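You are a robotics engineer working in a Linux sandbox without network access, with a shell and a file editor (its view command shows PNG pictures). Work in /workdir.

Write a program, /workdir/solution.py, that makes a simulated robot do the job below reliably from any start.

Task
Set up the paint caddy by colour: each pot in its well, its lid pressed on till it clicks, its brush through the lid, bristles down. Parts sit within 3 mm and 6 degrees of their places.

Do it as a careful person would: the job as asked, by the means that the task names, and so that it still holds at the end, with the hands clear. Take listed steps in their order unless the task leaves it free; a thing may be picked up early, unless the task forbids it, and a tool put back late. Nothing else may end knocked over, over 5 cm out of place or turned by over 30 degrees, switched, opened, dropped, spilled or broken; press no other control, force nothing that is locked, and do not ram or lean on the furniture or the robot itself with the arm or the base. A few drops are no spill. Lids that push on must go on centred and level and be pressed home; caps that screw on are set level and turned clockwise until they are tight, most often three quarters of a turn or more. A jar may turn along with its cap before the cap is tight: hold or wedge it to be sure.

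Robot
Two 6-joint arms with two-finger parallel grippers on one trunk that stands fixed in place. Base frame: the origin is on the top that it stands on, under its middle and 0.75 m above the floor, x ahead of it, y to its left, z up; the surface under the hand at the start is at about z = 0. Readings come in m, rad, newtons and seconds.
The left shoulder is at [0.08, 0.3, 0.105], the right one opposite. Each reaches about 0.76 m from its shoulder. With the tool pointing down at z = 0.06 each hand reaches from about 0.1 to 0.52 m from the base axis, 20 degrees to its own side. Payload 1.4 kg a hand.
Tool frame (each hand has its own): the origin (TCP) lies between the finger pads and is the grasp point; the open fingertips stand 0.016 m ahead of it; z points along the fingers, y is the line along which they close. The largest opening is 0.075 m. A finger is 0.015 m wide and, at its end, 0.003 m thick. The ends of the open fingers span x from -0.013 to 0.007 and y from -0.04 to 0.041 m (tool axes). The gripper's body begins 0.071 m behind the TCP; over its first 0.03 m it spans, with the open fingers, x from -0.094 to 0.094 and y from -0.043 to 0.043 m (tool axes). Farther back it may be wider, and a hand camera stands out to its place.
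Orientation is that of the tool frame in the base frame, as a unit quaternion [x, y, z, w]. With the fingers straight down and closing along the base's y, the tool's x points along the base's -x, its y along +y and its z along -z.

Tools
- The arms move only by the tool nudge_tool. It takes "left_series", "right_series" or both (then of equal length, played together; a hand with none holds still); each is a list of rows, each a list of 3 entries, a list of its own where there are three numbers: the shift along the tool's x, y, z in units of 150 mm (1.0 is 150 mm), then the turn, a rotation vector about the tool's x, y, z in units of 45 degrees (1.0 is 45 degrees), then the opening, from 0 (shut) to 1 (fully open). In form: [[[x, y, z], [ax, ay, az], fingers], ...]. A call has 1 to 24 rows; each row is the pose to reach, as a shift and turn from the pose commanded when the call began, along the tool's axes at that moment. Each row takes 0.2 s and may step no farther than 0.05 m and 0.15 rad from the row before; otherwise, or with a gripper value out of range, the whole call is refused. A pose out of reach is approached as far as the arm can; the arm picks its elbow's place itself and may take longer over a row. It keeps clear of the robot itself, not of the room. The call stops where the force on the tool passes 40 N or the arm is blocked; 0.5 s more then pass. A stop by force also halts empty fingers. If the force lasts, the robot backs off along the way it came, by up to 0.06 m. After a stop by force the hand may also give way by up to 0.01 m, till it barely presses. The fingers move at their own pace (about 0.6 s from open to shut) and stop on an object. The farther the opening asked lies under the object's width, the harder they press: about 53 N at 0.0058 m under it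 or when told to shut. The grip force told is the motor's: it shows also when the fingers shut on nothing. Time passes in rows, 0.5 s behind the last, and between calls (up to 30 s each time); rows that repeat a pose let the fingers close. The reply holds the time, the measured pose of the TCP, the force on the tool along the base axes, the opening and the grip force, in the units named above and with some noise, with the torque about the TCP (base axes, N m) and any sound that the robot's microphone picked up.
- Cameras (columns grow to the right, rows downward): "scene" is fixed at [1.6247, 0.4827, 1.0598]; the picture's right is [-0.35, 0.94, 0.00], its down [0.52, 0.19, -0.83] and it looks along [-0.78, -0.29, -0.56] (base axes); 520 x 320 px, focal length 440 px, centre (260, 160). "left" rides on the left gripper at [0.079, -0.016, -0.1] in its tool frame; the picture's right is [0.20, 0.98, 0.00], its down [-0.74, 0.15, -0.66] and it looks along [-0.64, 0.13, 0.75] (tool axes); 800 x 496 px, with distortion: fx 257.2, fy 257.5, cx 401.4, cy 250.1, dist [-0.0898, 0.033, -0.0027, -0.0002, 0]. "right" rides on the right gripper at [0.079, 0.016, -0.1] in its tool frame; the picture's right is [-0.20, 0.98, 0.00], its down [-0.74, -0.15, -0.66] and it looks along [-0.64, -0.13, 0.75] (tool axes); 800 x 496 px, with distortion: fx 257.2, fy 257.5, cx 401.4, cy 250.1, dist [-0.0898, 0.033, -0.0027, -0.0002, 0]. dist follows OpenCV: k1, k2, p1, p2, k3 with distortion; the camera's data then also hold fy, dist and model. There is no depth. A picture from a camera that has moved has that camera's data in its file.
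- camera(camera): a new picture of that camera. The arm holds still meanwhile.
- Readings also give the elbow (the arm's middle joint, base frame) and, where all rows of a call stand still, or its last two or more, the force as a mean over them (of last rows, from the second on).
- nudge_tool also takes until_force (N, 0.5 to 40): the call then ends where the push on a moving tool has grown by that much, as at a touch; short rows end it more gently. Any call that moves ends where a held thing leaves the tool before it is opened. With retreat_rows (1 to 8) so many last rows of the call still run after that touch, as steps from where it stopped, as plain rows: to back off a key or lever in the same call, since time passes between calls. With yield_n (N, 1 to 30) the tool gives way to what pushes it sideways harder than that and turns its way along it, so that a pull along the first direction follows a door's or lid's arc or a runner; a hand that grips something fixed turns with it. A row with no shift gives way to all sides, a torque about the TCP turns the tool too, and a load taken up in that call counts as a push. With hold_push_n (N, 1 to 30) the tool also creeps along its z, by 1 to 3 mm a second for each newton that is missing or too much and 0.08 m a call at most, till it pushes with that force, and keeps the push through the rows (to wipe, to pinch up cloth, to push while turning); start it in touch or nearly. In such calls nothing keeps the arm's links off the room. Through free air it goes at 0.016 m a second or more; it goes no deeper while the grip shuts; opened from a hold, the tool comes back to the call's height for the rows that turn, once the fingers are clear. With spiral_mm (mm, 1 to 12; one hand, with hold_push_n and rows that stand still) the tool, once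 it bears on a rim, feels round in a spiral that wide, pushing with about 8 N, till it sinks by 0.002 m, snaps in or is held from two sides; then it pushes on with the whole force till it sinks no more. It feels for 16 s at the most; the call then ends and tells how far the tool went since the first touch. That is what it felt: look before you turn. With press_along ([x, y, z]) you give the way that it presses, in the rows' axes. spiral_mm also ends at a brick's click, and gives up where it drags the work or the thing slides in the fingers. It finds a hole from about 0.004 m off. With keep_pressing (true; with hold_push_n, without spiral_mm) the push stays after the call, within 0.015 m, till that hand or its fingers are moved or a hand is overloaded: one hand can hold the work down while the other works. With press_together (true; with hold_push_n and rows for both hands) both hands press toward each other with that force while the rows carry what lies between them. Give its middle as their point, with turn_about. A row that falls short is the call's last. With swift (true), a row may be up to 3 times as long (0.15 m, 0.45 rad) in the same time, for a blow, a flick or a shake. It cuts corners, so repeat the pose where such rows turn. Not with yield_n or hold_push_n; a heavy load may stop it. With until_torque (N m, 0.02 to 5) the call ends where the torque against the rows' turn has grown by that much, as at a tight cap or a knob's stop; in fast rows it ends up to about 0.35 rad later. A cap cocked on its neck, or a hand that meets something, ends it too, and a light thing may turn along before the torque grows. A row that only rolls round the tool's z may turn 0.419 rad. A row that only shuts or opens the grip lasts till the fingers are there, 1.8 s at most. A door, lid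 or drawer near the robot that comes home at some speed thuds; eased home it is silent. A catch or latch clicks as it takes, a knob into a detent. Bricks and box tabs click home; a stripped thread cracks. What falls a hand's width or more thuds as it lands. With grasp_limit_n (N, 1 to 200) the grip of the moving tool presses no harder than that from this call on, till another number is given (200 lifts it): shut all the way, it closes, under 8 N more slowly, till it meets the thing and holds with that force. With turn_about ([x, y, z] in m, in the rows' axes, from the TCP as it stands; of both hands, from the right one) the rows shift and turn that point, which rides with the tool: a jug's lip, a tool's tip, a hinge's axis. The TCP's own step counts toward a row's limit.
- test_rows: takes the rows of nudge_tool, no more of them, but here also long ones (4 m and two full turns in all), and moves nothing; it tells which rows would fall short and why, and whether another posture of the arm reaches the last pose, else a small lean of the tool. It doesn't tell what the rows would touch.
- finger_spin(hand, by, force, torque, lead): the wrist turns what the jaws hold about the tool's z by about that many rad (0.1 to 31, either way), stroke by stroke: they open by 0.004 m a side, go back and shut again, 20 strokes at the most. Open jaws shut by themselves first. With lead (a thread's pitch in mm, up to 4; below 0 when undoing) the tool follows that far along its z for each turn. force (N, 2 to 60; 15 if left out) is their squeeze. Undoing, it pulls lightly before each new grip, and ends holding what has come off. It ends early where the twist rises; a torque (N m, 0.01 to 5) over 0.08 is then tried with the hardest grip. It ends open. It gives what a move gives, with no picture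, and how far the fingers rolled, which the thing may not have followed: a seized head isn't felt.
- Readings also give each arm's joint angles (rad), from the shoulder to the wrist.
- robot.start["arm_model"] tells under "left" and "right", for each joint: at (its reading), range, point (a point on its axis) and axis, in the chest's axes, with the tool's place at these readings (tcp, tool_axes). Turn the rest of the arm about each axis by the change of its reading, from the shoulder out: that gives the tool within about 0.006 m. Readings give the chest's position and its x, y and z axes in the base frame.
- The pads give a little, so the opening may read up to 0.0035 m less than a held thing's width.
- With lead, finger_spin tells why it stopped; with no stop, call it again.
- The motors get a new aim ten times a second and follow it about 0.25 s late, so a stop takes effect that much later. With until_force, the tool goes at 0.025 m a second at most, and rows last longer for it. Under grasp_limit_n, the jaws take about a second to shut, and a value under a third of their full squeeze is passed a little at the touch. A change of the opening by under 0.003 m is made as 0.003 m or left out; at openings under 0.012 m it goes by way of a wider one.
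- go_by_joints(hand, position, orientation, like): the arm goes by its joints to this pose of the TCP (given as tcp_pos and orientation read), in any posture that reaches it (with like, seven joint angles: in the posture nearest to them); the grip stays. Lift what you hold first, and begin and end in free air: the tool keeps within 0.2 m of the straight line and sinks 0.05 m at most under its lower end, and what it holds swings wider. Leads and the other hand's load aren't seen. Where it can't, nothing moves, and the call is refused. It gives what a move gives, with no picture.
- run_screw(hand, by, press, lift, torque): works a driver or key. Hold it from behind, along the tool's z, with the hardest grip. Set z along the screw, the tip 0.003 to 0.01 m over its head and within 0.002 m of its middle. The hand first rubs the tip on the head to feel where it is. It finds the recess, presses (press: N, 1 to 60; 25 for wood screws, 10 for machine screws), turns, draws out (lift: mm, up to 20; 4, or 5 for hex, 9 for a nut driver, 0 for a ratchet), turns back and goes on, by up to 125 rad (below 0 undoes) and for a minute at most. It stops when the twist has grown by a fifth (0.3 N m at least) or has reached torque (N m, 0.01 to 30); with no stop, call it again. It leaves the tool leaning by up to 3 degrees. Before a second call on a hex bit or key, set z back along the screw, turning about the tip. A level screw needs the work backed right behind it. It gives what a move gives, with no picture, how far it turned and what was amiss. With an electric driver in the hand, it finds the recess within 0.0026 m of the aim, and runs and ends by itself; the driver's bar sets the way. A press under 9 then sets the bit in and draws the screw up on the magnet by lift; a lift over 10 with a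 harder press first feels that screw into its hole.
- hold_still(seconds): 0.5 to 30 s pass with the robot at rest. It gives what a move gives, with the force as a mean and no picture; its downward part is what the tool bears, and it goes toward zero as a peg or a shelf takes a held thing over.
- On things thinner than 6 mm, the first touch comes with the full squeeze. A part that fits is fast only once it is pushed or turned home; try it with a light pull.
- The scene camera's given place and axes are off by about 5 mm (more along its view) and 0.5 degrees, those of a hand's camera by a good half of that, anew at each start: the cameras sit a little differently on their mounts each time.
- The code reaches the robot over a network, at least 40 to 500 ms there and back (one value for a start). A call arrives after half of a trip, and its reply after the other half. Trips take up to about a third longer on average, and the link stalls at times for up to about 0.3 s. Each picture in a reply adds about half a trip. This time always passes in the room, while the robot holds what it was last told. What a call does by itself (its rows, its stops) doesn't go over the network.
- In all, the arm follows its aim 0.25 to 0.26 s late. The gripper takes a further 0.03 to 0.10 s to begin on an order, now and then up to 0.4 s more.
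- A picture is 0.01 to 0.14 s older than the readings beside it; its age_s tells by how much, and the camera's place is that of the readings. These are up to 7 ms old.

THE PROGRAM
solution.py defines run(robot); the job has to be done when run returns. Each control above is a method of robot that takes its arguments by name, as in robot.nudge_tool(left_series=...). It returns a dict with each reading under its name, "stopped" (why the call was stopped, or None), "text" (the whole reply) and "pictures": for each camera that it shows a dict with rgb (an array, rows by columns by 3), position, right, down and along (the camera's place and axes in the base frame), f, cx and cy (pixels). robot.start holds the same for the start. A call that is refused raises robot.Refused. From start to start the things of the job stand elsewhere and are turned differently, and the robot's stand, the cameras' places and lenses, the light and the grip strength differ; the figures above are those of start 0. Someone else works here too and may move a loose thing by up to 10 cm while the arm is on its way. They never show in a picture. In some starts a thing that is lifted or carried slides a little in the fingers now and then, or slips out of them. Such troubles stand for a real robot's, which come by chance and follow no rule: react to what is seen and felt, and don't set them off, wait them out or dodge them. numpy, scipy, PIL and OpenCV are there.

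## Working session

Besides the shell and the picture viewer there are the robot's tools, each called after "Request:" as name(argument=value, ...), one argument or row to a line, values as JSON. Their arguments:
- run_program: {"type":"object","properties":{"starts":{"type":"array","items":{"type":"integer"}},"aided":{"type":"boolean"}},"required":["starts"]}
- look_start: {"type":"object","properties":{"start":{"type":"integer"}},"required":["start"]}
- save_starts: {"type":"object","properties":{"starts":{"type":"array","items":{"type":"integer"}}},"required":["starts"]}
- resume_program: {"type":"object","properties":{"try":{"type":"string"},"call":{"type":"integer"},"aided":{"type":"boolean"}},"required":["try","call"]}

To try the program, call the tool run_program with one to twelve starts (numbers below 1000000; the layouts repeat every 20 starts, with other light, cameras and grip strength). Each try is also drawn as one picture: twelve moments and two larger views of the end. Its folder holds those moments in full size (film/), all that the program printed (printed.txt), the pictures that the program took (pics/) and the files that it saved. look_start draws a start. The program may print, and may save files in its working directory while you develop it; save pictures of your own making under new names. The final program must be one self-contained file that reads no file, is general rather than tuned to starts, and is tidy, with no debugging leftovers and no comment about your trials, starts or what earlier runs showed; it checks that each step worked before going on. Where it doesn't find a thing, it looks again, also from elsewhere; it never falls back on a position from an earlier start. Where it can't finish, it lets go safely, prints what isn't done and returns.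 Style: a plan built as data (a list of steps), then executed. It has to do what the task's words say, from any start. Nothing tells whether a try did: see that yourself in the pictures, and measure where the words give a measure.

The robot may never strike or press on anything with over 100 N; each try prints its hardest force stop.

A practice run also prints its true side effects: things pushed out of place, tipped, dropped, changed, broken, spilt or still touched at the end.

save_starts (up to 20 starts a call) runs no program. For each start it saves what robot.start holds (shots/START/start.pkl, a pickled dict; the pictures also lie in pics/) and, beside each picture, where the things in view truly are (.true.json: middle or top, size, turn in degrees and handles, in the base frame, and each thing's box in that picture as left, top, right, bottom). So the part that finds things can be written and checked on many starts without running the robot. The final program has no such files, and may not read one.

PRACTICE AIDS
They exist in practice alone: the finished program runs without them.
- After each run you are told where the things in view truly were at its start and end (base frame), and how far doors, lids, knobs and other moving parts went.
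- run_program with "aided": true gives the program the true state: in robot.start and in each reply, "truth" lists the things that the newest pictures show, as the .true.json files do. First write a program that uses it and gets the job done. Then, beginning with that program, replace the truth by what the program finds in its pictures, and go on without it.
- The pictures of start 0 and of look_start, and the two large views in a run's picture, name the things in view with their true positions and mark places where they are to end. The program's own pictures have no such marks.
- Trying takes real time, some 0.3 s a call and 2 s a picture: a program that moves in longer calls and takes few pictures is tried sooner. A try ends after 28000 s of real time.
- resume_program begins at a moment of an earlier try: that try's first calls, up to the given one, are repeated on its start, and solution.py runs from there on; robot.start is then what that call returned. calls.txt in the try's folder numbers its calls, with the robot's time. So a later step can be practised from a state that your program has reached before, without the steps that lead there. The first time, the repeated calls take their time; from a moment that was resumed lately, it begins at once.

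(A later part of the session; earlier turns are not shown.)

```bash
cd /workdir; ls; ls dev src; wc -l src/*.py; cat src/a_base.py
```

```text
dev
m_scene0.png
m_scene1.png
mont.py
pics
runs
shots
solution.py
src
start0
v.png
v2.png
z7.png
dev:
build.py
cal1.py
cal2.pkl
cal2.py
cal3.py
ed.py
geo.py
kin.py
lag.py
lib.py
mock.py
mocks.sh
mount.py
mount2.py
replay.py
shim.py
show.py
stiff.py
sum.sh
t_arm.py
t_budget.py
t_err.py
t_final.py
t_fit.py
t_held.py
t_held2.py
t_held3.py
t_held4.py
t_map.py
t_ov.py
t_ov2.py
t_plan.py
t_seat.py
t_self.py
t_self2.py
t_shape.py
t_stage.py
t_tip.py
t_tip2.py
t_trace.py
t_vis.py
t_wells.py
v.py
x_lid.py
x_self.py

src:
a_base.py
b_vision.py
c2_table.py
c_arm.py
d_job.py
  286 src/a_base.py
  191 src/b_vision.py
  246 src/c2_table.py
  301 src/c_arm.py
  449 src/d_job.py
 1473 total
"""Set up a paint caddy by colour: each pot in its well, its lid pressed on, its brush through the lid.

The hand cameras guide everything. The caddy's six rings serve as a target that calibrates the
arms, the parts are measured by fitting their outlines, and each part is measured again in the
fingers before it goes in. Lengths are in metres, poses are 4 x 4 matrices in the base frame.
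"""
import itertools
from contextlib import suppress

import cv2
import numpy as np
from scipy.linalg import block_diag
from scipy.optimize import least_squares
from scipy.sparse.csgraph import dijkstra
from scipy.spatial.transform import Rotation

KINDS = ("pot", "lid", "brush")
COLOURS = ("red", "orange", "yellow", "green", "blue", "purple")
PLAIN, BLIND = 6, 7  # pixel labels besides the colours

# The kit. Profiles are (radius, height) from the foot up.
MAT = 0.009
CADDY_TOP = 0.037
CADDY_HALF = (0.088, 0.133, 0.0185)
WELL_PITCH = 0.088
WELLS = WELL_PITCH * np.array([(i - 0.5, j - 1, 0) for i in range(2) for j in range(3)])
SLEEVE_TOP = 0.069
WAIST = 0.047  # where the lid's hole is on a brush that is home
PROFILES = {
    "ring": [(0.0358, 0.0)],
    "pot": [(0.024, 0.0), (0.025, 0.001), (0.025, 0.0548), (0.0238, 0.056)],
    "lid": [(0.0283, 0.0), (0.0283, 0.0153), (0.0273, 0.0163)],
    "brush": [(0.0049, 0.0432), (0.0055, 0.11), (0.0051, 0.141), (0.0034, 0.15)],  # its coloured handle
    "stub": [(0.0051, 0.0575), (0.0055, 0.11), (0.0051, 0.141), (0.0034, 0.15)],  # what shows of it in a sleeve
    "sleeve": [(0.0105, 0.0), (0.0105, SLEEVE_TOP - MAT)],
}
SEAT = {"pot": 0.017, "lid": 0.0607, "brush": 0.021}  # height of a part's foot when it is home
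MOUTH = {"pot": CADDY_TOP, "lid": 0.073, "brush": 0.077}  # height of what it goes into
HOVER = {"pot": 0.105, "lid": 0.118, "brush": 0.118}  # height of its foot on the way there
GRIP_HEIGHT = {"pot": 0.037, "lid": 0.0115, "brush": 0.122}
GRIP_OPENING = {"pot": 0.070, "lid": 0.075, "brush": 0.034}
BEST_TILT = {"pot": 15, "lid": 15, "brush": 28}
STRIDE = {"pot": 0.006, "lid": 0.004, "brush": 0.008}  # of the steps by which it is lowered into its place
PAUSE = {"pot": 0.0, "lid": 0.0, "brush": 0.022}  # so far above its place it is aimed once more
JAMMED = {"pot": 0.009, "lid": 0.0065, "brush": 0.012}  # stopped so far above its place, it rests on an edge
ASIDE = np.array([(0, 0, 0), (0, 0, 0), (18, 0, 0), (-9, 16, 0), (-9, -16, 0), (-22, 0, 0), (11, 19, 0),
                  (11, -19, 0)]) / 10000  # where to try then
PRESS = (15, 20, 25, 29, 32, 35)  # newtons on a lid, till it clicks
LIFT = 0.075
TOUCH = 4.5  # newtons that tell a touch from the friction of the joints
SIGHT = 0.45  # how far a hand camera sees well
NEAR = 0.13  # parts so near the work are checked in each picture
WORK_AREA = ((0.06, 0.62), (-0.66, 0.66))

# The hand, in the tool frame.
FULL_OPENING = 0.075
PINCH = np.array([0.0, 0.0, 0.010])
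FINGER_EDGES = np.array([[(7, 1.6, 15.5), (7, 6.2, -10.3)], [(7, 6.2, -10.3), (7, 22.4, -47)],
                         [(-4.5, 0, 16), (-31.8, 0, -18)]]) / 1000
FINGER_HULLS = [np.array(hull) / 1000 for hull in (
    [(7, 0, 16), (7, 2, 16), (-5, 0, 17), (7, 6.5, -10), (7, 0, -10), (-27, 0, -11)],
    [(7, 0, -10), (7, 6.5, -10), (-27, 0, -11), (7, 24, -51), (7, 24, -68), (7, 0, -68), (-50, 0, -45)])]
FINGER_BALLS = np.array([
    (2, 2, 12, 4.5), (-2, 2, 5, 7), (-6, 2, -5, 10), (1, 4, -15, 6), (-16, 3, -16, 10), (-2, 7, -27, 9),
    (-24, 6, -28, 11), (-3, 11, -40, 11), (-22, 10, -40, 12), (-42, 8, -44, 11), (-4, 12, -55, 12),
    (-25, 12, -57, 13), (-48, 12, -57, 13), (-70, 12, -60, 12), (-85, 12, -63, 9)]) / 1000
BODY_BALLS = np.array([(x, y, -85, 20) for x in (-75, -45, -12) for y in (-30, 0, 30)]
                      + [(-45, 0, z, 34) for z in (-115, -150, -185)]) / 1000

# Spreads of a turn and a shift.
LOOSE = np.repeat([0.1, 0.05], 3)
SLACK = np.repeat([0.004, 0.001], 3)
FREE = np.repeat([0.15, 0.01], 3)
STANDING = np.array([0.002, 0.002, 0.002, 0.01, 0.01, 0.0015])
SEATED = {"pot": np.array([0.002, 0.002, 0.002, 0.001, 0.001, 0.0005]),
          "lid": np.array([0.002, 0.002, 0.002, 0.001, 0.001, 0.0005]),
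          "brush": np.array([0.06, 0.06, 0.002, 0.001, 0.001, 0.0005])}
LEANS = np.array(list(itertools.product(np.linspace(-0.36, 0.36, 19), np.linspace(-0.36, 0.36, 19), [0])))
PINCHED = {"pot": np.array([0.01, 0.1, 0.01, 0.003, 0.001, 0.003]),
           "lid": np.array([0.01, 0.1, 0.01, 0.003, 0.001, 0.003]),
           "brush": np.array([0.01, 0.005, 0.01, 0.0012, 0.001, 0.0025])}
SWELL = 0.3  # pixels by which an outline may seem too wide or too narrow

UP = np.array([0.0, 0.0, 1.0])


class Trouble(Exception):
    """A step did not go as meant."""


# ---------------------------------------------------------------- geometry

def unit(v):
    return v / np.maximum(np.linalg.norm(v, axis=-1, keepdims=True), 1e-12)


def dot(a, b):
    return (a * b).sum(-1)


def turn(vector):
    vector = np.asarray(vector, float)
    return Rotation.from_rotvec(vector.reshape(-1, 3)).as_matrix().reshape(vector.shape + (3,))


def pose(position=(0, 0, 0), rotation=np.eye(3)):
    position = np.asarray(position, float)
    result = np.zeros(np.broadcast_shapes(position.shape[:-1], rotation.shape[:-2]) + (4, 4))
    result[..., :3, :3], result[..., :3, 3], result[..., 3, 3] = rotation, position, 1
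    return result


def inverse(frame):
    back = np.swapaxes(frame[..., :3, :3], -1, -2)
    return pose(-dot(back, frame[..., None, :3, 3]), back)


def carry(frame, points):
    """Points (n, 3) given in a frame, or in many frames, in the base frame."""
    return points @ np.swapaxes(frame[..., :3, :3], -1, -2) + frame[..., None, :3, 3]


def moved(frame, step):
    """The frame turned by step[:3] about its origin and shifted by step[3:]."""
    return pose(frame[..., :3, 3] + step[..., 3:], turn(step[..., :3]) @ frame[..., :3, :3])


def step_to(goal, frame):
    """The step for which moved(frame, step) is the goal."""
    spin = goal[..., :3, :3] @ np.swapaxes(frame[..., :3, :3], -1, -2)
    vector = Rotation.from_matrix(spin.reshape(-1, 3, 3)).as_rotvec().reshape(spin.shape[:-1])
    return np.concatenate([vector, goal[..., :3, 3] - frame[..., :3, 3]], -1)


def raised(frame, height):
    return pose(np.multiply.outer(height, UP)) @ frame


def standing(foot, axis=UP):
    """The pose of a round thing from its foot and axis."""
    axis = np.asarray(axis, float)
    about = unit(np.cross(UP, axis) + [1e-9, 0, 0])
    return pose(foot, turn(about * np.arccos(np.clip(axis[..., 2:], -1, 1))))


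def pointing(yaw, tilt):
    """The tool pointing down, its fingers tilted away from its camera toward the heading yaw."""
    return turn(np.multiply.outer(yaw, UP)) @ turn(np.multiply.outer(tilt, [0, -1, 0])) @ np.diag([-1.0, 1, -1])


def backed(tool, distance):
    """The tool drawn back as straight up as it can go without moving across its fingers."""
    across = tool[..., :3, 1]
    return pose(unit(UP - across * across[..., 2:]) * np.asarray(distance)[..., None]) @ tool


def grip_on(kind, yaw, tilt):
    """The tool's pose in the frame of a part that it grips."""
    return pose(UP * GRIP_HEIGHT[kind], pointing(yaw, tilt)) @ pose(-PINCH)


def spots(cell, height):
    """A grid over the work area."""
    return np.stack(np.meshgrid(*(np.arange(*span, cell) for span in WORK_AREA), [height], indexing="ij"), -1)[:, :, 0]


def distance(a, b):
    return np.linalg.norm(a - b, axis=-1)


def lean(frame):
    return np.degrees(np.arccos(np.clip(frame[..., 2, 2], -1, 1)))


def size(kind):
    """Radius and height."""
    return np.max(PROFILES[kind], axis=0)


POLE = (pose((0, 0, 0.5)), (0.05, 0.05, 0.5), True)  # the robot's trunk
FOOT_HALF = (0.042, 0.106, 0.067)  # the room that the robot keeps free round the foot of an arm


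class Thing:
    """A round thing; its frame lies in the middle of its foot, with z along its axis."""

    def __init__(self, kind, colour=None, frame=None):
        self.kind, self.colour, self.frame = kind, colour, frame
        self.radius, self.height = size(kind)
        self.sure = False  # whether a picture has shown it at its frame
        self.clicked, self.last_seen, self.placings = False, None, 0

    def __str__(self):
        return f"{self.colour} {self.kind}"

    @property
    def middle(self):
        return self.frame[:3, 3] + self.frame[:3, 2] * self.height / 2

    def forget(self):
        self.frame, self.sure = None, False

    def solid(self):
        return pose(self.middle, self.frame[:3, :3]), (self.radius, self.radius, max(self.height / 2, 0.001)), True

    def balls(self):
        """Balls (x, y, z, radius) that fill its outside, in its own frame."""
        small = min(self.radius, 0.006)
        angles = np.linspace(0, 2 * np.pi, 12 if self.radius > small else 1, endpoint=False)
        heights = np.linspace(small, self.height - small, int(self.height / 0.014) + 1)
        ring = self.radius - small
        return np.array([(ring * np.cos(a), ring * np.sin(a), z, small) for a in angles for z in heights])


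class Solids:
    """Cylinders and boxes, each given as (frame, half sizes, whether it is round).

    Those that are alike have the colour of what is looked for, so that they hide it even from behind.
    """

    def __init__(self, solids, alike=()):
        self.alike = np.array([False] * len(solids) + [True] * len(alike))[:, None]
        solids = [*solids, *alike]
        self.into = inverse(np.array([s[0] for s in solids]))
        self.half = np.array([s[1] for s in solids], float)[:, None]
        self.round = np.array([s[2] for s in solids])[:, None]

    def distance(self, points):
        local = carry(self.into, points.reshape(-1, 3))
        over = np.abs(local) - self.half
        x = np.where(self.round, np.hypot(local[..., 0], local[..., 1]) - self.half[..., 0], over[..., 0])
        y, z = np.where(self.round, -1.0, over[..., 1]), over[..., 2]
        outside = np.sqrt(np.maximum(x, 0) ** 2 + np.maximum(y, 0) ** 2 + np.maximum(z, 0) ** 2)
        inside = np.minimum(np.maximum(np.maximum(x, y), z), 0)
        return (outside + inside).min(0).reshape(points.shape[:-1])

    def hide(self, eye, points):
        """Which of the points a solid hides from the eye."""
        start = carry(self.into, eye[None])
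        ray = carry(self.into, points) - start + 1e-12
        half = self.half + [0.002, 0.002, 0.0]
        ends = np.stack([(-half - start) / ray, (half - start) / ray])
        enter, leave = ends.min(0).max(-1), ends.max(0).min(-1)
        a, b = dot(ray[..., :2], ray[..., :2]), dot(ray[..., :2], start[..., :2])
        square = b * b - a * (dot(start[..., :2], start[..., :2]) - half[..., 0] ** 2)
        root = np.sqrt(np.maximum(square, 0))
        enter = np.where(self.round, np.maximum(enter, (-b - root) / a), enter)
        leave = np.where(self.round, np.minimum(leave, (-b + root) / a), leave)
        return ((enter < leave) & (leave > 0) & ((leave < 0.99) | self.alike)).any(0)


def outline(kind, frames, eye, count):
    """The outline of a round thing at each of the frames as seen from the eye.

    Gives points, their outward directions across the view, and which of them are on the outline.
    """
    profile = np.array(PROFILES[kind])
    along = np.diff(profile, axis=0)
    faces = np.vstack([(0, -1), unit(np.c_[along[:, 1], -along[:, 0]]), (0, 1)])
    seen_from = carry(inverse(frames), eye[None])
    angles = np.linspace(0, 2 * np.pi, count, endpoint=False)
    radial = np.c_[np.cos(angles), np.sin(angles), np.zeros(count)]
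    points, normals, valid = [], [], []
    for i, (radius, height) in enumerate(profile):
        circle = radial * radius + UP * height
        sight = seen_from - circle
        below, above = (dot(sight, radial * face[0] + UP * face[1]) > 0 for face in faces[i:i + 2])
        normal = unit(np.cross(np.cross(UP, radial), sight))
        inner = profile[:, 1].mean() * UP - circle
        points.append(np.broadcast_to(circle, sight.shape))
        normals.append(-normal * np.sign(dot(normal, inner))[..., None])
        valid.append(below != above)
    for start, run, face in zip(profile, along, faces[1:]):
        share = (np.arange(int(run[1] * count * 4)) + 0.5) / max(int(run[1] * count * 4), 1)
        cosine = (start[0] - face[1] * (seen_from[..., 2] - start[1]) / face[0]) / np.hypot(
            seen_from[..., 0], seen_from[..., 1])
        for side in (-1, 1):
            angle = np.arctan2(seen_from[..., 1], seen_from[..., 0]) + side * np.arccos(np.clip(cosine, -1, 1))
            out = np.stack([np.cos(angle), np.sin(angle), 0 * angle], -1)
            line = out * (start[0] + share * run[0])[:, None] + UP * (start[1] + share * run[1])[:, None]
            points.append(line)
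            normals.append(np.broadcast_to(out * face[0] + UP * face[1], line.shape))
            valid.append(np.broadcast_to(np.abs(cosine) < 1, line.shape[:-1]))
    points, normals, valid = (np.concatenate(part, 1) for part in (points, normals, valid))
    return carry(frames, points), normals @ np.swapaxes(frames[:, :3, :3], 1, 2), valid
```

```bash
cd /workdir; cat src/b_vision.py
```

```text
# ---------------------------------------------------------------- seeing

def camera_pose(picture):
    axes = np.transpose([picture["right"], picture["down"], picture["along"]])
    return pose(picture["position"], Rotation.from_matrix(axes).as_matrix())


def colour_labels(image):
    hue, strength, light = cv2.split(cv2.cvtColor(cv2.GaussianBlur(image, (0, 0), 0.7) / 255, cv2.COLOR_RGB2HSV))
    hue = np.where(hue > 330, hue - 360, hue)
    orange = ((hue < 26) & (strength > 0.33)) | ((hue < 33) & (strength > 0.68) & (light > 0.85))
    yellow = (hue > 38) & (hue < 75) & (strength > np.where(hue > 46, 0.33, 0.55))
    tests = [(hue < 9) & (strength > 0.3), (hue > 10) & orange, yellow,
             (hue > 95) & (hue < 165) & (strength > 0.2), (hue > 200) & (hue < 240) & (strength > 0.25),
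             (hue > 248) & (hue < 305) & (strength > 0.18)]
    return np.select([test & (light > 0.04) for test in tests], range(6), PLAIN).astype(np.uint8)


class Fit:
    """The motion that brings a model onto the picture, its covariance, and how well the model then matches."""

    def __init__(self, motion, doubt, matched, visible, total):
        self.motion, self.doubt, self.matched = motion, doubt, matched
        self.support = matched / max(visible, 1)
        self.coverage = visible / max(total, 1)

    def good(self, support=0.7, coverage=0.35):
        return self.support >= support and self.coverage >= coverage and self.matched >= 20


class View:
    """A picture from a hand camera; eye is the camera's pose."""

    def __init__(self, picture, eye):
        rgb = picture["rgb"].astype(np.float32)
        rows, columns = rgb.shape[:2]
        gripper = rgb[int(0.81 * rows):int(0.95 * rows), int(0.4 * columns):int(0.6 * columns)]
        grey = gripper.mean((0, 1)) * (0.96, 1, 0.975)
        self.image = rgb * (grey[1] / grey).astype(np.float32)
        self.labels = colour_labels(self.image)
        self.glare = cv2.GaussianBlur(rgb, (0, 0), 0.7).max(2) > 240  # overexposed: it may be of any colour
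        self.labels[:2] = self.labels[-2:] = self.labels[:, :2] = self.labels[:, -2:] = BLIND
        self.focal = np.array([picture["f"], picture.get("fy", picture["f"])])
        self.centre = np.array([picture["cx"], picture["cy"]])
        self.distortion = picture.get("dist", np.zeros(5))
        self.eye, self.anchored = eye, False

    def pixels(self, points, eye=None):
        eye = self.eye if eye is None else eye
        local = (points - eye[:3, 3]) @ eye[:3, :3]
        flat = np.clip(local[..., :2] / np.maximum(local[..., 2:], 1e-6), -4, 4)
        flat[local[..., 2] < 0.01] = 4
        x, y = flat[..., 0], flat[..., 1]
        k1, k2, p1, p2, k3 = self.distortion
        r = x * x + y * y
        skew = np.stack([2 * p1 * x * y + p2 * (r + 2 * x * x), p1 * (r + 2 * y * y) + 2 * p2 * x * y], -1)
        return (flat * (1 + r * (k1 + r * (k2 + r * k3)))[..., None] + skew) * self.focal + self.centre

    def label_at(self, pixels):
        """The pixels' labels, and whether they glare."""
        at = np.clip(np.rint(pixels), 0, np.array(self.labels.shape[::-1]) - 1).astype(int)
        labels = self.labels[at[..., 1], at[..., 0]]
        return labels, self.glare[at[..., 1], at[..., 0]] & (labels != BLIND)

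    def cover_fingers(self, mount, opening):
        for hull in FINGER_HULLS:
            pair = [(hull + [0, opening / 2, 0]) * [1, side, 1] for side in (-1, 1)]
            for corners in pair if opening > 0.02 else [np.vstack(pair)]:  # a narrow gap lies in deep shade
                shape = cv2.convexHull(np.rint(self.pixels(corners, mount)).astype(np.int32))
                cv2.fillConvexPoly(self.labels, shape, BLIND)
                cv2.polylines(self.labels, [shape], True, BLIND, 3)
        self.labels[int(0.75 * len(self.labels)):] = BLIND

    def edges(self, pixels, normals, colours, window):
        """How far along each normal the colour ends, whether it does, and whether that can be told."""
        offsets = np.arange(-window - 2, window + 2.01, 0.5)
        line = (pixels[:, None] + offsets[:, None] * normals[:, None]).astype(np.float32)
        values = cv2.remap(self.image, line[..., 0], line[..., 1], cv2.INTER_LINEAR)
        labels, glare = self.label_at(line)
        own = labels == colours[:, None]
        hue = unit((values * own[..., None]).sum(1, keepdims=True))
        values = values - 0.7 * hue * dot(values, hue)[..., None]  # shading counts less than a change of colour
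        slope = np.linalg.norm(values[:, 6:-2] - values[:, 2:-6], axis=2)
        ends = (own | glare)[:, :-8] & ~own[:, 8:] & (labels[:, 8:] != BLIND)
        score = slope * ends * np.where(glare[:, 8:], 0.15, 1)
        rows, best = np.arange(len(pixels)), np.clip(score.argmax(1), 2, slope.shape[1] - 3)
        best += np.stack([slope[rows, best + k] for k in (-1, 0, 1)]).argmax(0) - 1
        before, peak, after = (slope[rows, best + k] for k in (-1, 0, 1))
        fine = np.clip((after - before) / (2 * np.maximum(2 * peak - before - after, 1e-6)), -1, 1)
        inside, outside = len(offsets) // 2 - 5, len(offsets) // 2 + 5
        telling = (own | (labels == PLAIN) & ~glare)[:, inside] & (~own & (labels != BLIND))[:, outside]
        return offsets[4:-4][best] + 0.5 * fine, score.max(1) > 2, telling

    def align(self, things, pivot, spread, solids, windows=(10, 5, 3, 3), above=-1.0):
        """Fit the outlines of rigidly joined things, which may turn and shift by about spread in the frame pivot."""
        axes = block_diag(pivot[:3, :3], pivot[:3, :3], 1)
        values, prior = np.zeros(7), axes @ np.diag(np.r_[spread, SWELL] ** -2.0) @ axes.T
        step, swell = values[:6], values[6:]
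        about, eye = pose(pivot[:3, 3]), self.eye[:3, 3]
        for window in windows:
            motion = moved(about, step) @ inverse(about)
            parts = [outline(t.kind, (motion @ t.frame)[None], eye, 64) for t in things]
            points, outward = (np.concatenate([part[k][part[2]] for part in parts]) for k in (0, 1))
            colours = np.concatenate([np.full(p[2].sum(), COLOURS.index(t.colour)) for p, t in zip(parts, things)])
            points = carry(inverse(motion), points)
            total = (points[:, 2] > above).sum()
            keep = ~solids.hide(eye, points) & (points[:, 2] > above)
            points, outward, colours = points[keep], outward[keep], colours[keep]
            if len(points) < 8:
                return Fit(np.eye(4), np.eye(6), 0, 0, 1)
            now = carry(motion, points)
            start, tangent = self.pixels(now), unit(np.cross(outward, now - eye))
            normals = unit(self.pixels(now + 1e-4 * tangent) - start)[:, ::-1] * (1, -1)
            normals *= np.sign(dot(normals, self.pixels(now + 1e-4 * outward) - start))[:, None]
            offsets, found, telling = self.edges(start, normals, colours, window)
            for _ in range(4):
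                now = carry(moved(about, step) @ inverse(about), points)
                here = self.pixels(now)
                miss = offsets - dot(here - start, normals) - swell
                slope = np.stack([dot(self.pixels(now + e) - here, normals) for e in 1e-5 * np.eye(3)], 1) / 1e-5
                jacobian = np.c_[np.cross(now - pivot[:3, 3] - step[3:], slope), slope, np.ones(len(now))]
                weight = found / (1 + (miss / (0.2 * window)) ** 2)
                information = jacobian.T @ (jacobian * weight[:, None])
                values += np.linalg.solve(information + prior, jacobian.T @ (weight * miss) - prior @ values)
        matched = found & (np.abs(miss) < 1.2)
        self.drawn = getattr(self, "drawn", []) + [(here, matched, telling | matched)]  # dbg
        self.swell = swell[0]  # dbg
        doubt = np.linalg.inv(information + prior)[:6, :6]
        return Fit(moved(about, step) @ inverse(about), doubt, matched.sum(), (telling | matched).sum(), total)

    def votes(self, kind, colour, frames, above=-1.0):
        """For each frame, from -1 to 1, how well the colour's pixels agree with the thing being there."""
        points, outward, valid = outline(kind, frames, self.eye[:3, 3], 16)
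        valid = valid & (points[..., 2] > above)
        (inside, glare), (outside, _) = (self.label_at(self.pixels(points + d * outward)) for d in (-0.003, 0.003))
        own = COLOURS.index(colour)
        agree = (inside == own) & (outside != own) & (outside != BLIND)
        return ((agree & valid).sum(1) - ((inside == PLAIN) & ~glare & valid).sum(1)) / np.maximum(valid.sum(1), 1)

    def ring_grids(self):
        """Sets of six discs, one of each colour, that lie as the wells do; the likeliest first."""
        cell = 0.004
        grid = spots(cell, CADDY_TOP)
        labels = self.label_at(self.pixels(grid))[0]
        radius = np.hypot(*np.mgrid[-14:15, -14:15]) * cell
        disc, rim = radius < 0.032, (radius > 0.042) & (radius < 0.054)
        kernel = (disc / disc.sum() - rim / rim.sum()).astype(np.float32)
        discs = []
        for own in range(6):
            match = cv2.filter2D((labels == own).astype(np.float32), -1, kernel, borderType=cv2.BORDER_CONSTANT)
            for _ in range(3):
                _, best, _, (column, row) = cv2.minMaxLoc(match)
                if best > 0.5:
                    discs.append((own, grid[row, column]))
                cv2.circle(match, (column, row), 12, 0, -1)
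        grids = []
        for (_, a), (_, b), (_, c) in itertools.permutations(discs, 3):
            along, across = b - a, c - a
            lengths = np.linalg.norm([along, across], axis=1)
            if np.abs(lengths - WELL_PITCH).max() > 0.028 or np.cross(across, along)[2] < 0.85 * lengths.prod():
                continue
            wanted = np.array([a + i * across + j * along for i in range(2) for j in range(3)])
            misses = np.linalg.norm(wanted[:, None] - np.array([d[1] for d in discs]), axis=2)
            chosen = [discs[k] for k in misses.argmin(1)]
            if misses.min(1).max() < 0.028 and len({d[0] for d in chosen}) == 6:
                grids.append((misses.min(1).sum(), chosen))
        return [chosen for _, chosen in sorted(grids, key=lambda g: g[0])]


def finger_mount(views, mount, opening):
    """The camera's pose on the hand, shifted till the fingers' edges lie where the pictures show them."""
    share = np.linspace(0.08, 0.92, 12)[:, None]
    points = np.concatenate([(a + share * (b - a) + [0, opening / 2, 0]) * [1, side, 1]
                             for side in (-1, 1) for a, b in FINGER_EDGES])
    runs = np.diff(views[0].pixels(points, mount).reshape(6, 12, 2)[:, ::11], axis=1)
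    normals = np.repeat(unit(runs[:, 0, ::-1] * (1, -1)), 12, axis=0)
    images = [cv2.GaussianBlur(np.log(view.image + 20), (0, 0), 1.0) for view in views]
    best = np.zeros(3)
    for reach, fine in (((8, 8, 16), 1.0), ((1, 1, 2), 0.25)):
        steps = np.meshgrid(*(np.arange(-r, r + 0.01, fine * r / reach[0]) for r in reach))
        shifts = best + np.stack(steps, -1).reshape(-1, 3) / 1000 @ mount[:3, :3].T
        at = views[0].pixels(points - shifts[:, None], mount)
        score = 0
        for image in images:
            sides = [(at + d * normals).astype(np.float32) for d in (-1, 1)]
            one, other = (cv2.remap(image, s[..., 0], s[..., 1], cv2.INTER_LINEAR) for s in sides)
            score = score + np.sqrt(np.linalg.norm(one - other, axis=2)).mean(1)
        best = shifts[np.argmax(score)]
    return pose(best) @ mount
```

```bash
cd /workdir; cat src/c_arm.py
```

```text
# ---------------------------------------------------------------- the arms

class Arm:
    """One arm: its kinematics, what has been learnt of its errors, and its moves.

    The robot reads and is commanded in poses that are off by some degrees; true(joints) is the corrected pose.
    """

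    JOINTS = [0, 1, 3, 4, 5, 6]
    TRAVEL = np.array([0.4, 0.35, 0.25, 0.2, 0.2, 0.1])  # metres that a radian of each joint counts for
    STIFFNESS = np.array([80, 80, 80, 40, 10, 10])  # N m a radian
    # Joint offsets, sag of three joints, turn and shift of the tool, shift of the base.
    ERROR_SPREAD = np.array([0.02] + [0.04] * 5 + [0.05] * 3 + [0.01] * 3 + [0.003] * 3 + [0.002] * 3)

    def __init__(self, robot, name):
        self.robot, self.name = robot, name
        model, chest = robot.start["arm_model"][name], np.array(robot.start["chest position"])
        self.zero, self.limits, self.points, axes = (
            np.array(model[key], float)[self.JOINTS] for key in ("at", "range", "point", "axis"))
        self.points, self.axes = self.points + chest, unit(axes)
        self.tool = pose(model["tcp"] + chest, Rotation.from_matrix(np.transpose(model["tool_axes"])).as_matrix())
        wrist = self.points[5] + self.axes[5] * dot(self.points[4] - self.points[5], self.axes[5])
        self.wrist = carry(inverse(self.tool), wrist[None])
        self.links = np.linalg.norm(np.diff(np.vstack([self.points[1:4], wrist]), axis=0), axis=1)
        self.angles_at_zero = self.angles(self.tool)
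        self.signs = np.sign(np.diag(self.angles(self.chain(self.zero + 0.01 * np.eye(6))[0]) - self.angles_at_zero))
        self.side = np.sign(self.points[0, 1])
        self.foot = Solids([POLE, (pose(self.points[0] * (1, 1, 0) - (0.028, 0, 0)), FOOT_HALF, False)])
        self.errors, self.offset, self.sightings = np.zeros(len(self.ERROR_SPREAD)), np.eye(4), []
        self.held, self.in_hand, self.grip, self.clicks = None, None, FULL_OPENING, 0
        self.note(robot.start)
        self.command, self.shunned = self.reading, np.empty((0, 6))
        self.mount = self.given_mount = inverse(self.reading) @ camera_pose(robot.start["pictures"][name])

    def chain(self, joints):
        """The tool's pose and the joints' places."""
        frame, places = np.eye(4), []
        for k, (point, axis) in enumerate(zip(self.points, self.axes)):
            spin = turn(np.multiply.outer(joints[..., k] - self.zero[k], axis))
            frame = frame @ pose(point - spin @ point, spin)
            places.append(carry(frame, point[None])[..., 0, :])
        return frame @ self.tool, np.stack(places, -2)

    def angles(self, frames):
        """The joints' angles but for their zeros and signs; NaN out of reach."""
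        wrist = carry(frames, self.wrist)[..., 0, :] - self.points[0]
        heading = np.arctan2(wrist[..., 1], wrist[..., 0])
        axes = turn(np.multiply.outer(-heading, UP)) @ frames[..., :3, :3]
        pitch = np.arctan2(axes[..., 0, 2], -axes[..., 2, 2]) - np.pi / 2
        shoulder = self.points[1] - self.points[0]
        out = np.hypot(wrist[..., 0], wrist[..., 1]) - np.hypot(*shoulder[:2]) - self.links[2] * np.cos(pitch)
        up = wrist[..., 2] - shoulder[2] - self.links[2] * np.sin(pitch)
        upper, fore = self.links[:2]
        cosine = (out ** 2 + up ** 2 - upper ** 2 - fore ** 2) / (2 * upper * fore)
        bend = np.arccos(np.where(np.abs(cosine) < 1, cosine, np.nan))
        rise = np.arctan2(up, out) + np.arctan2(fore * np.sin(bend), upper + fore * np.cos(bend))
        hinge = np.stack([np.sin(pitch), 0 * pitch, -np.cos(pitch)], -1)
        roll = np.arctan2(dot(hinge, axes[..., 1]), dot(hinge, axes[..., 0]))
        return np.stack([heading, rise, bend, pitch - rise + bend, np.arcsin(axes[..., 1, 2]), roll], -1)

    def joints_for(self, readings):
        return self.zero + self.signs * (self.angles(readings) - self.angles_at_zero)

    def modelled(self, joints, errors):
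        tool, places = self.chain(joints)
        middle = (tool[..., None, :3, 3] + places[..., 3:4, :]) / 2
        lever = np.linalg.norm(middle[..., :2] - self.points[0, :2], axis=-1) - np.linalg.norm(
            places[..., 1:4, :2] - self.points[0, :2], axis=-1)
        joints = joints + errors[:6]
        joints[..., 1:4] += errors[6:9] * lever
        return pose(errors[15:]) @ self.chain(joints)[0] @ pose(errors[12:15], turn(errors[9:12]))

    def misses(self, errors, caddy):
        """How badly these errors explain the sightings of the caddy."""
        joints, eyes, seen, weights = (np.array(part) for part in zip(*self.sightings))
        expected = eyes @ inverse(self.modelled(joints, errors) @ self.mount) @ caddy
        return np.r_[np.ravel(weights @ step_to(expected, seen)[..., None]), errors / self.ERROR_SPREAD]

    def true(self, joints):
        return self.offset @ self.modelled(joints, self.errors)

    def solve(self, goals, margin=0.1):
        """The joints that truly bring the tool to the goals, and whether they keep clear of their limits."""
        readings, lost = goals, False
        for _ in range(4):
            joints = self.joints_for(readings)
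            lost = np.isnan(joints).any(-1)
            joints = np.where(lost[..., None], self.zero, joints)
            better = readings @ inverse(self.true(joints)) @ goals
            readings = np.where(lost[..., None, None], readings, better)
        room = np.minimum(joints - self.limits[:, 0], self.limits[:, 1] - joints).min(-1)
        return joints, ~lost & (room > margin) & (self.bend(joints) > 0.15 + 2 * margin)

    def bend(self, joints):
        """How far the elbow is from straight."""
        return (joints[..., 2] - self.zero[2]) * self.signs[2] + self.angles_at_zero[2]

    def balls(self, opening):
        """Balls (x, y, z, radius) that fill the hand."""
        boom = np.linspace((-0.01, 0, -0.11), self.mount[:3, 3] + (0.003, 0, -0.003), 7)
        fingers = [(FINGER_BALLS + [0, opening / 2, 0, 0]) * [1, side, 1, 1] for side in (-1, 1)]
        return np.vstack([*fingers, BODY_BALLS, np.c_[boom, [0.009] * 6 + [0.018]]])

    def leeway(self, joints, opening):
        """How far the hand is from what the robot reckons to be its own body, for each row of joints."""
        (tool, places), balls = self.chain(joints), self.balls(opening)
        hand, upper_arm = carry(tool, balls[:, :3]), np.linspace(places[:, 1], places[:, 2], 7, axis=1)
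        own = distance(hand[:, :, None], upper_arm[:, None]).min(2) - 0.048
        return (np.minimum(own, self.foot.distance(hand) - 0.004) - balls[:, 3]).min(1)

    def clearance(self, joints, opening, solids, floor, loaded=True):
        """The least distance of the arm and its load from the solids, the floor and the robot, for each row."""
        balls = self.balls(opening)
        if self.held and loaded:
            load = self.held.balls()
            balls = np.vstack([balls, np.c_[carry(self.in_hand, load[:, :3]), load[:, 3]]])
        hand, places = carry(self.true(joints), balls[:, :3]), self.chain(joints + self.errors[:6])[1]
        links = np.hstack([np.linspace(places[:, k], places[:, k + 1], 7, axis=1) for k in (1, 2)] + [places[:, 4:5]])
        near = np.minimum(solids.distance(hand), hand[..., 2] - floor) - balls[:, 3]
        return np.min([near.min(1), solids.distance(links).min(1) - 0.038, self.leeway(joints, opening)], axis=0)

    def note(self, reply):
        rotation = Rotation.from_quat(reply[f"{self.name}_orientation"]).as_matrix()
        self.posture = np.array(reply[f"{self.name}_joint angles"])
        self.read(pose(reply[f"{self.name}_tcp_pos"], rotation))
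        self.opening = reply[f"{self.name}_finger_gap"]
        self.force = np.array(reply[f"{self.name}_ft_force"])
        self.clicks += any(sound in str(reply.get("heard")) for sound in ("snap", "click"))

    def read(self, reading):
        self.reading, self.joints = reading, self.joints_for(reading)
        if np.isnan(self.joints).any():
            self.joints = self.posture[self.JOINTS]

    def picture(self):
        picture = self.robot.camera(camera=self.name)["pictures"][self.name]
        self.read(camera_pose(picture) @ inverse(self.given_mount))
        self.offset = np.eye(4)
        return View(picture, self.here @ self.mount)

    def holding(self):
        dbg("gap %.1f" % mm(self.opening))
        return -0.006 < self.opening - 2 * self.held.radius < 0.003

    @property
    def here(self):
        return self.true(self.joints)

    def take_up(self):
        """Make the robot's command a known one: at the start, and after a stop."""
        self.command = raised(self.reading, 0.004)
        orientation = Rotation.from_matrix(self.command[:3, :3]).as_quat()
        with suppress(self.robot.Refused):
            self.note(self.robot.go_by_joints(hand=self.name, position=self.command[:3, 3].tolist(),
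                                              orientation=orientation.tolist(), like=self.posture.tolist()))

    def play(self, commands):
        """Go through poses in the robot's own terms."""
        while len(commands):
            part, commands = np.array(commands[:24]), commands[24:]
            steps = step_to(inverse(self.command) @ part, np.eye(4))
            rows = [[(s[3:] / 0.15).tolist(), (s[:3] / (np.pi / 4)).tolist(), self.grip / FULL_OPENING] for s in steps]
            reply = self.robot.nudge_tool(**{f"{self.name}_series": rows})
            self.note(reply)
            self.command = part[-1]
            if reply["stopped"] or "out of reach" in reply["text"]:
                self.take_up()
                raise Trouble(f"the {self.name} arm was stopped: {reply['stopped'] or 'out of reach'}")

    def aim(self, command, pace=0.015):
        """Move the command in a straight line."""
        step = step_to(command, self.command)
        count = int(np.ceil(max(np.linalg.norm(step[3:]) / pace, np.linalg.norm(step[:3]) / 0.08, 1e-9)))
        self.play(moved(self.command, np.outer(np.arange(1, count + 1) / count, step)))

    def joints_at(self, goal):
        joints, reachable = self.solve(goal, margin=0.0)
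        if not reachable:
            raise Trouble(f"the {self.name} arm can't reach")
        return joints

    def glide(self, goal):
        """Move straight to a true pose, give or take the lag of the joints."""
        self.aim(self.chain(self.joints_at(goal))[0])

    def levers(self, joints, point):
        """How a point of the hand moves with each joint."""
        places = carry(self.true(joints[..., None, :] + 1e-4 * np.eye(7, 6)), point[None])[..., 0, :]
        return (places[..., :6, :] - places[..., 6:, :]) / 1e-4

    def creep(self, goal, point=UP * 0, aside=(0, 0)):
        """Take a short step to a true pose, keeping the lag of the joints so that it cancels.

        On the way a point of the hand is shifted aside, without the shoulder, which sticks the most.
        """
        step = self.joints_at(goal) - self.joints
        step[[0, 2, 3]] += np.linalg.solve(self.levers(self.joints, point)[[0, 2, 3]].T, (*aside, 0))
        lag = self.joints_for(self.command) - self.joints
        lag[(lag * step < 0) & (np.abs(step) > (0.001, 0.004, 0.004, 0.004, 0.004, 0.004))] = 0
        self.aim(self.chain(self.joints + lag + step)[0], pace=0.012)

    def pressing(self, joints, point, force):
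        """The aims of the springy joints that push a point of the hand straight down with this force."""
        return joints - force * self.levers(joints, point)[..., 2] / self.STIFFNESS

    def press(self, point, force):
        self.aim(self.chain(self.pressing(self.joints, point, force))[0], pace=0.006)

    def follow(self, route):
        """Go through the joint angles of a route, easing in and out at each of them."""
        commands = []
        for start, end in zip(route, route[1:]):
            poses = self.chain(np.linspace(start, end, 21))[0]
            steps = step_to(poses[1:], poses[:-1])
            need = max(np.linalg.norm(steps[:, 3:], axis=1).max() / 0.026,
                       np.linalg.norm(steps[:, :3], axis=1).max() / 0.08)
            share = np.linspace(0, 1, int(20 * need) + 3)[1:]
            share = share - 0.5 * np.sin(2 * np.pi * share) / (2 * np.pi)
            commands += list(self.chain(start + np.outer(share, end - start))[0])
        self.play(commands + commands[-1:])

        self.grip = opening
        try:
            self.play([self.command])
        except Trouble:
            self.play([self.command])  # from where it has stopped

    def postures(self, azimuths, radii, heights, turns, tilts):
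        """The reachable ones of all such postures; angles are in degrees and count toward the other arm."""
        azimuth, radius, height, swing, tilt = np.array(list(itertools.product(azimuths, radii, heights, turns, tilts))).T
        azimuth, yaw = -self.side * np.radians([azimuth, azimuth + swing])
        places = np.c_[self.points[0, :2] + radius[:, None] * np.c_[np.cos(azimuth), np.sin(azimuth)], height]
        joints, reachable = self.solve(pose(places, pointing(yaw, np.radians(tilt))))
        return joints[reachable]

    def sees(self, joints, points):
        """Which of the points lie in the clear part of the picture, for each row of joints."""
        local = carry(inverse(self.true(joints) @ self.mount), points)
        x, y = local[..., 0] / local[..., 2], local[..., 1] / local[..., 2]
        ahead = (local[..., 2] > 0) & (np.linalg.norm(local, axis=-1) < SIGHT)
        return ahead & (np.abs(x) < 1.1) & (y > -0.8) & (y < -0.15)

    def rate(self, tools, lift, opening, solids, force):
        """The cost of working and pressing at each of the tool poses, coming from and leaving to lift above it."""
        joints, reachable = self.solve(backed(tools[..., None, :, :], np.linspace(0, lift, 4)))
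        reachable = reachable.all(-1)
        costs, joints = np.full(reachable.shape, np.inf), joints[reachable]
        if len(joints):
            room = self.clearance(joints.reshape(-1, 6), opening, solids, MAT - 0.012, False).reshape(-1, 4).min(1)
            pressed = self.pressing(joints[:, 0], PINCH, force)
            room = np.minimum(room, self.leeway(pressed, opening) + 0.004)
            joints = np.hstack([joints, pressed[:, None]])
            wrist = joints[:, 0, 4:] - self.limits[4:].mean(1)
            end = np.minimum(joints - self.limits[:, 0], self.limits[:, 1] - joints).min((1, 2))
            bend = self.bend(joints).min(1)
            strain = dot(wrist, wrist * (2.0, 0.4)) + 0.05 / np.maximum(end, 1e-3) + 0.3 / bend ** 2
            strain += 3 * (distance(joints[:, :1], self.shunned) < 0.3).sum(1)
            costs[reachable] = np.where(room > 0.004, 0.04 / np.clip(room, 0.004, 0.02) + strain, np.inf)
        return costs

    def route(self, goal, solids, floor):
        """Joint angles to go through on a clear way to the goal."""
        def room(joints):
            return self.clearance(joints, max(self.opening, self.grip), solids, floor)

        def clear(a, b):
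            length = distance(*self.true(np.array([a, b]))[:, :3, 3]) + 0.1 * np.abs(b - a).max()
            joints = np.linspace(a, b, int(length / 0.014) + 3)
            from_ends = distance(self.true(joints)[:, None, :3, 3], self.true(ends)[:, :3, 3])
            return (room(joints) > np.minimum((at_ends + 0.15 * from_ends).min(1), 0.018)).all()

        ends = np.array([self.joints, goal])
        at_ends = np.minimum(room(ends), 0.018) - 0.003
        if clear(*ends):
            return ends
        random = np.random.default_rng(0)
        for scatter in (0.15, 0.3, 0.5):
            vias = ends[0] + np.outer(random.uniform(-0.2, 1.2, 500).clip(0, 1), ends[1] - ends[0])
            vias += scatter * random.normal(size=vias.shape) * (0.7, 1, 1, 1, 0.5, 0.5)
            vias = vias[((vias > self.limits[:, 0] + 0.1) & (vias < self.limits[:, 1] - 0.1)).all(1)]
            vias = vias[self.bend(vias) > 0.35]
            nodes = np.vstack([ends, vias[room(vias) > 0.022][:90]])
            costs = distance(nodes[:, None] * self.TRAVEL, nodes * self.TRAVEL) + 0.05
            checked = set()
            for _ in range(250):
                lengths, onward = dijkstra(costs, indices=1, return_predecessors=True)
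                if np.isinf(lengths[0]):
                    break
                path = [0]
                while path[-1] != 1:
                    path.append(onward[path[-1]])
                for a, b in zip(path, path[1:]):
                    if (a, b) not in checked and not clear(nodes[a], nodes[b]):
                        costs[a, b] = costs[b, a] = 0
                        break
                    checked.add((a, b))
                else:
                    return nodes[path]
        raise Trouble(f"no clear way for the {self.name} arm")
```

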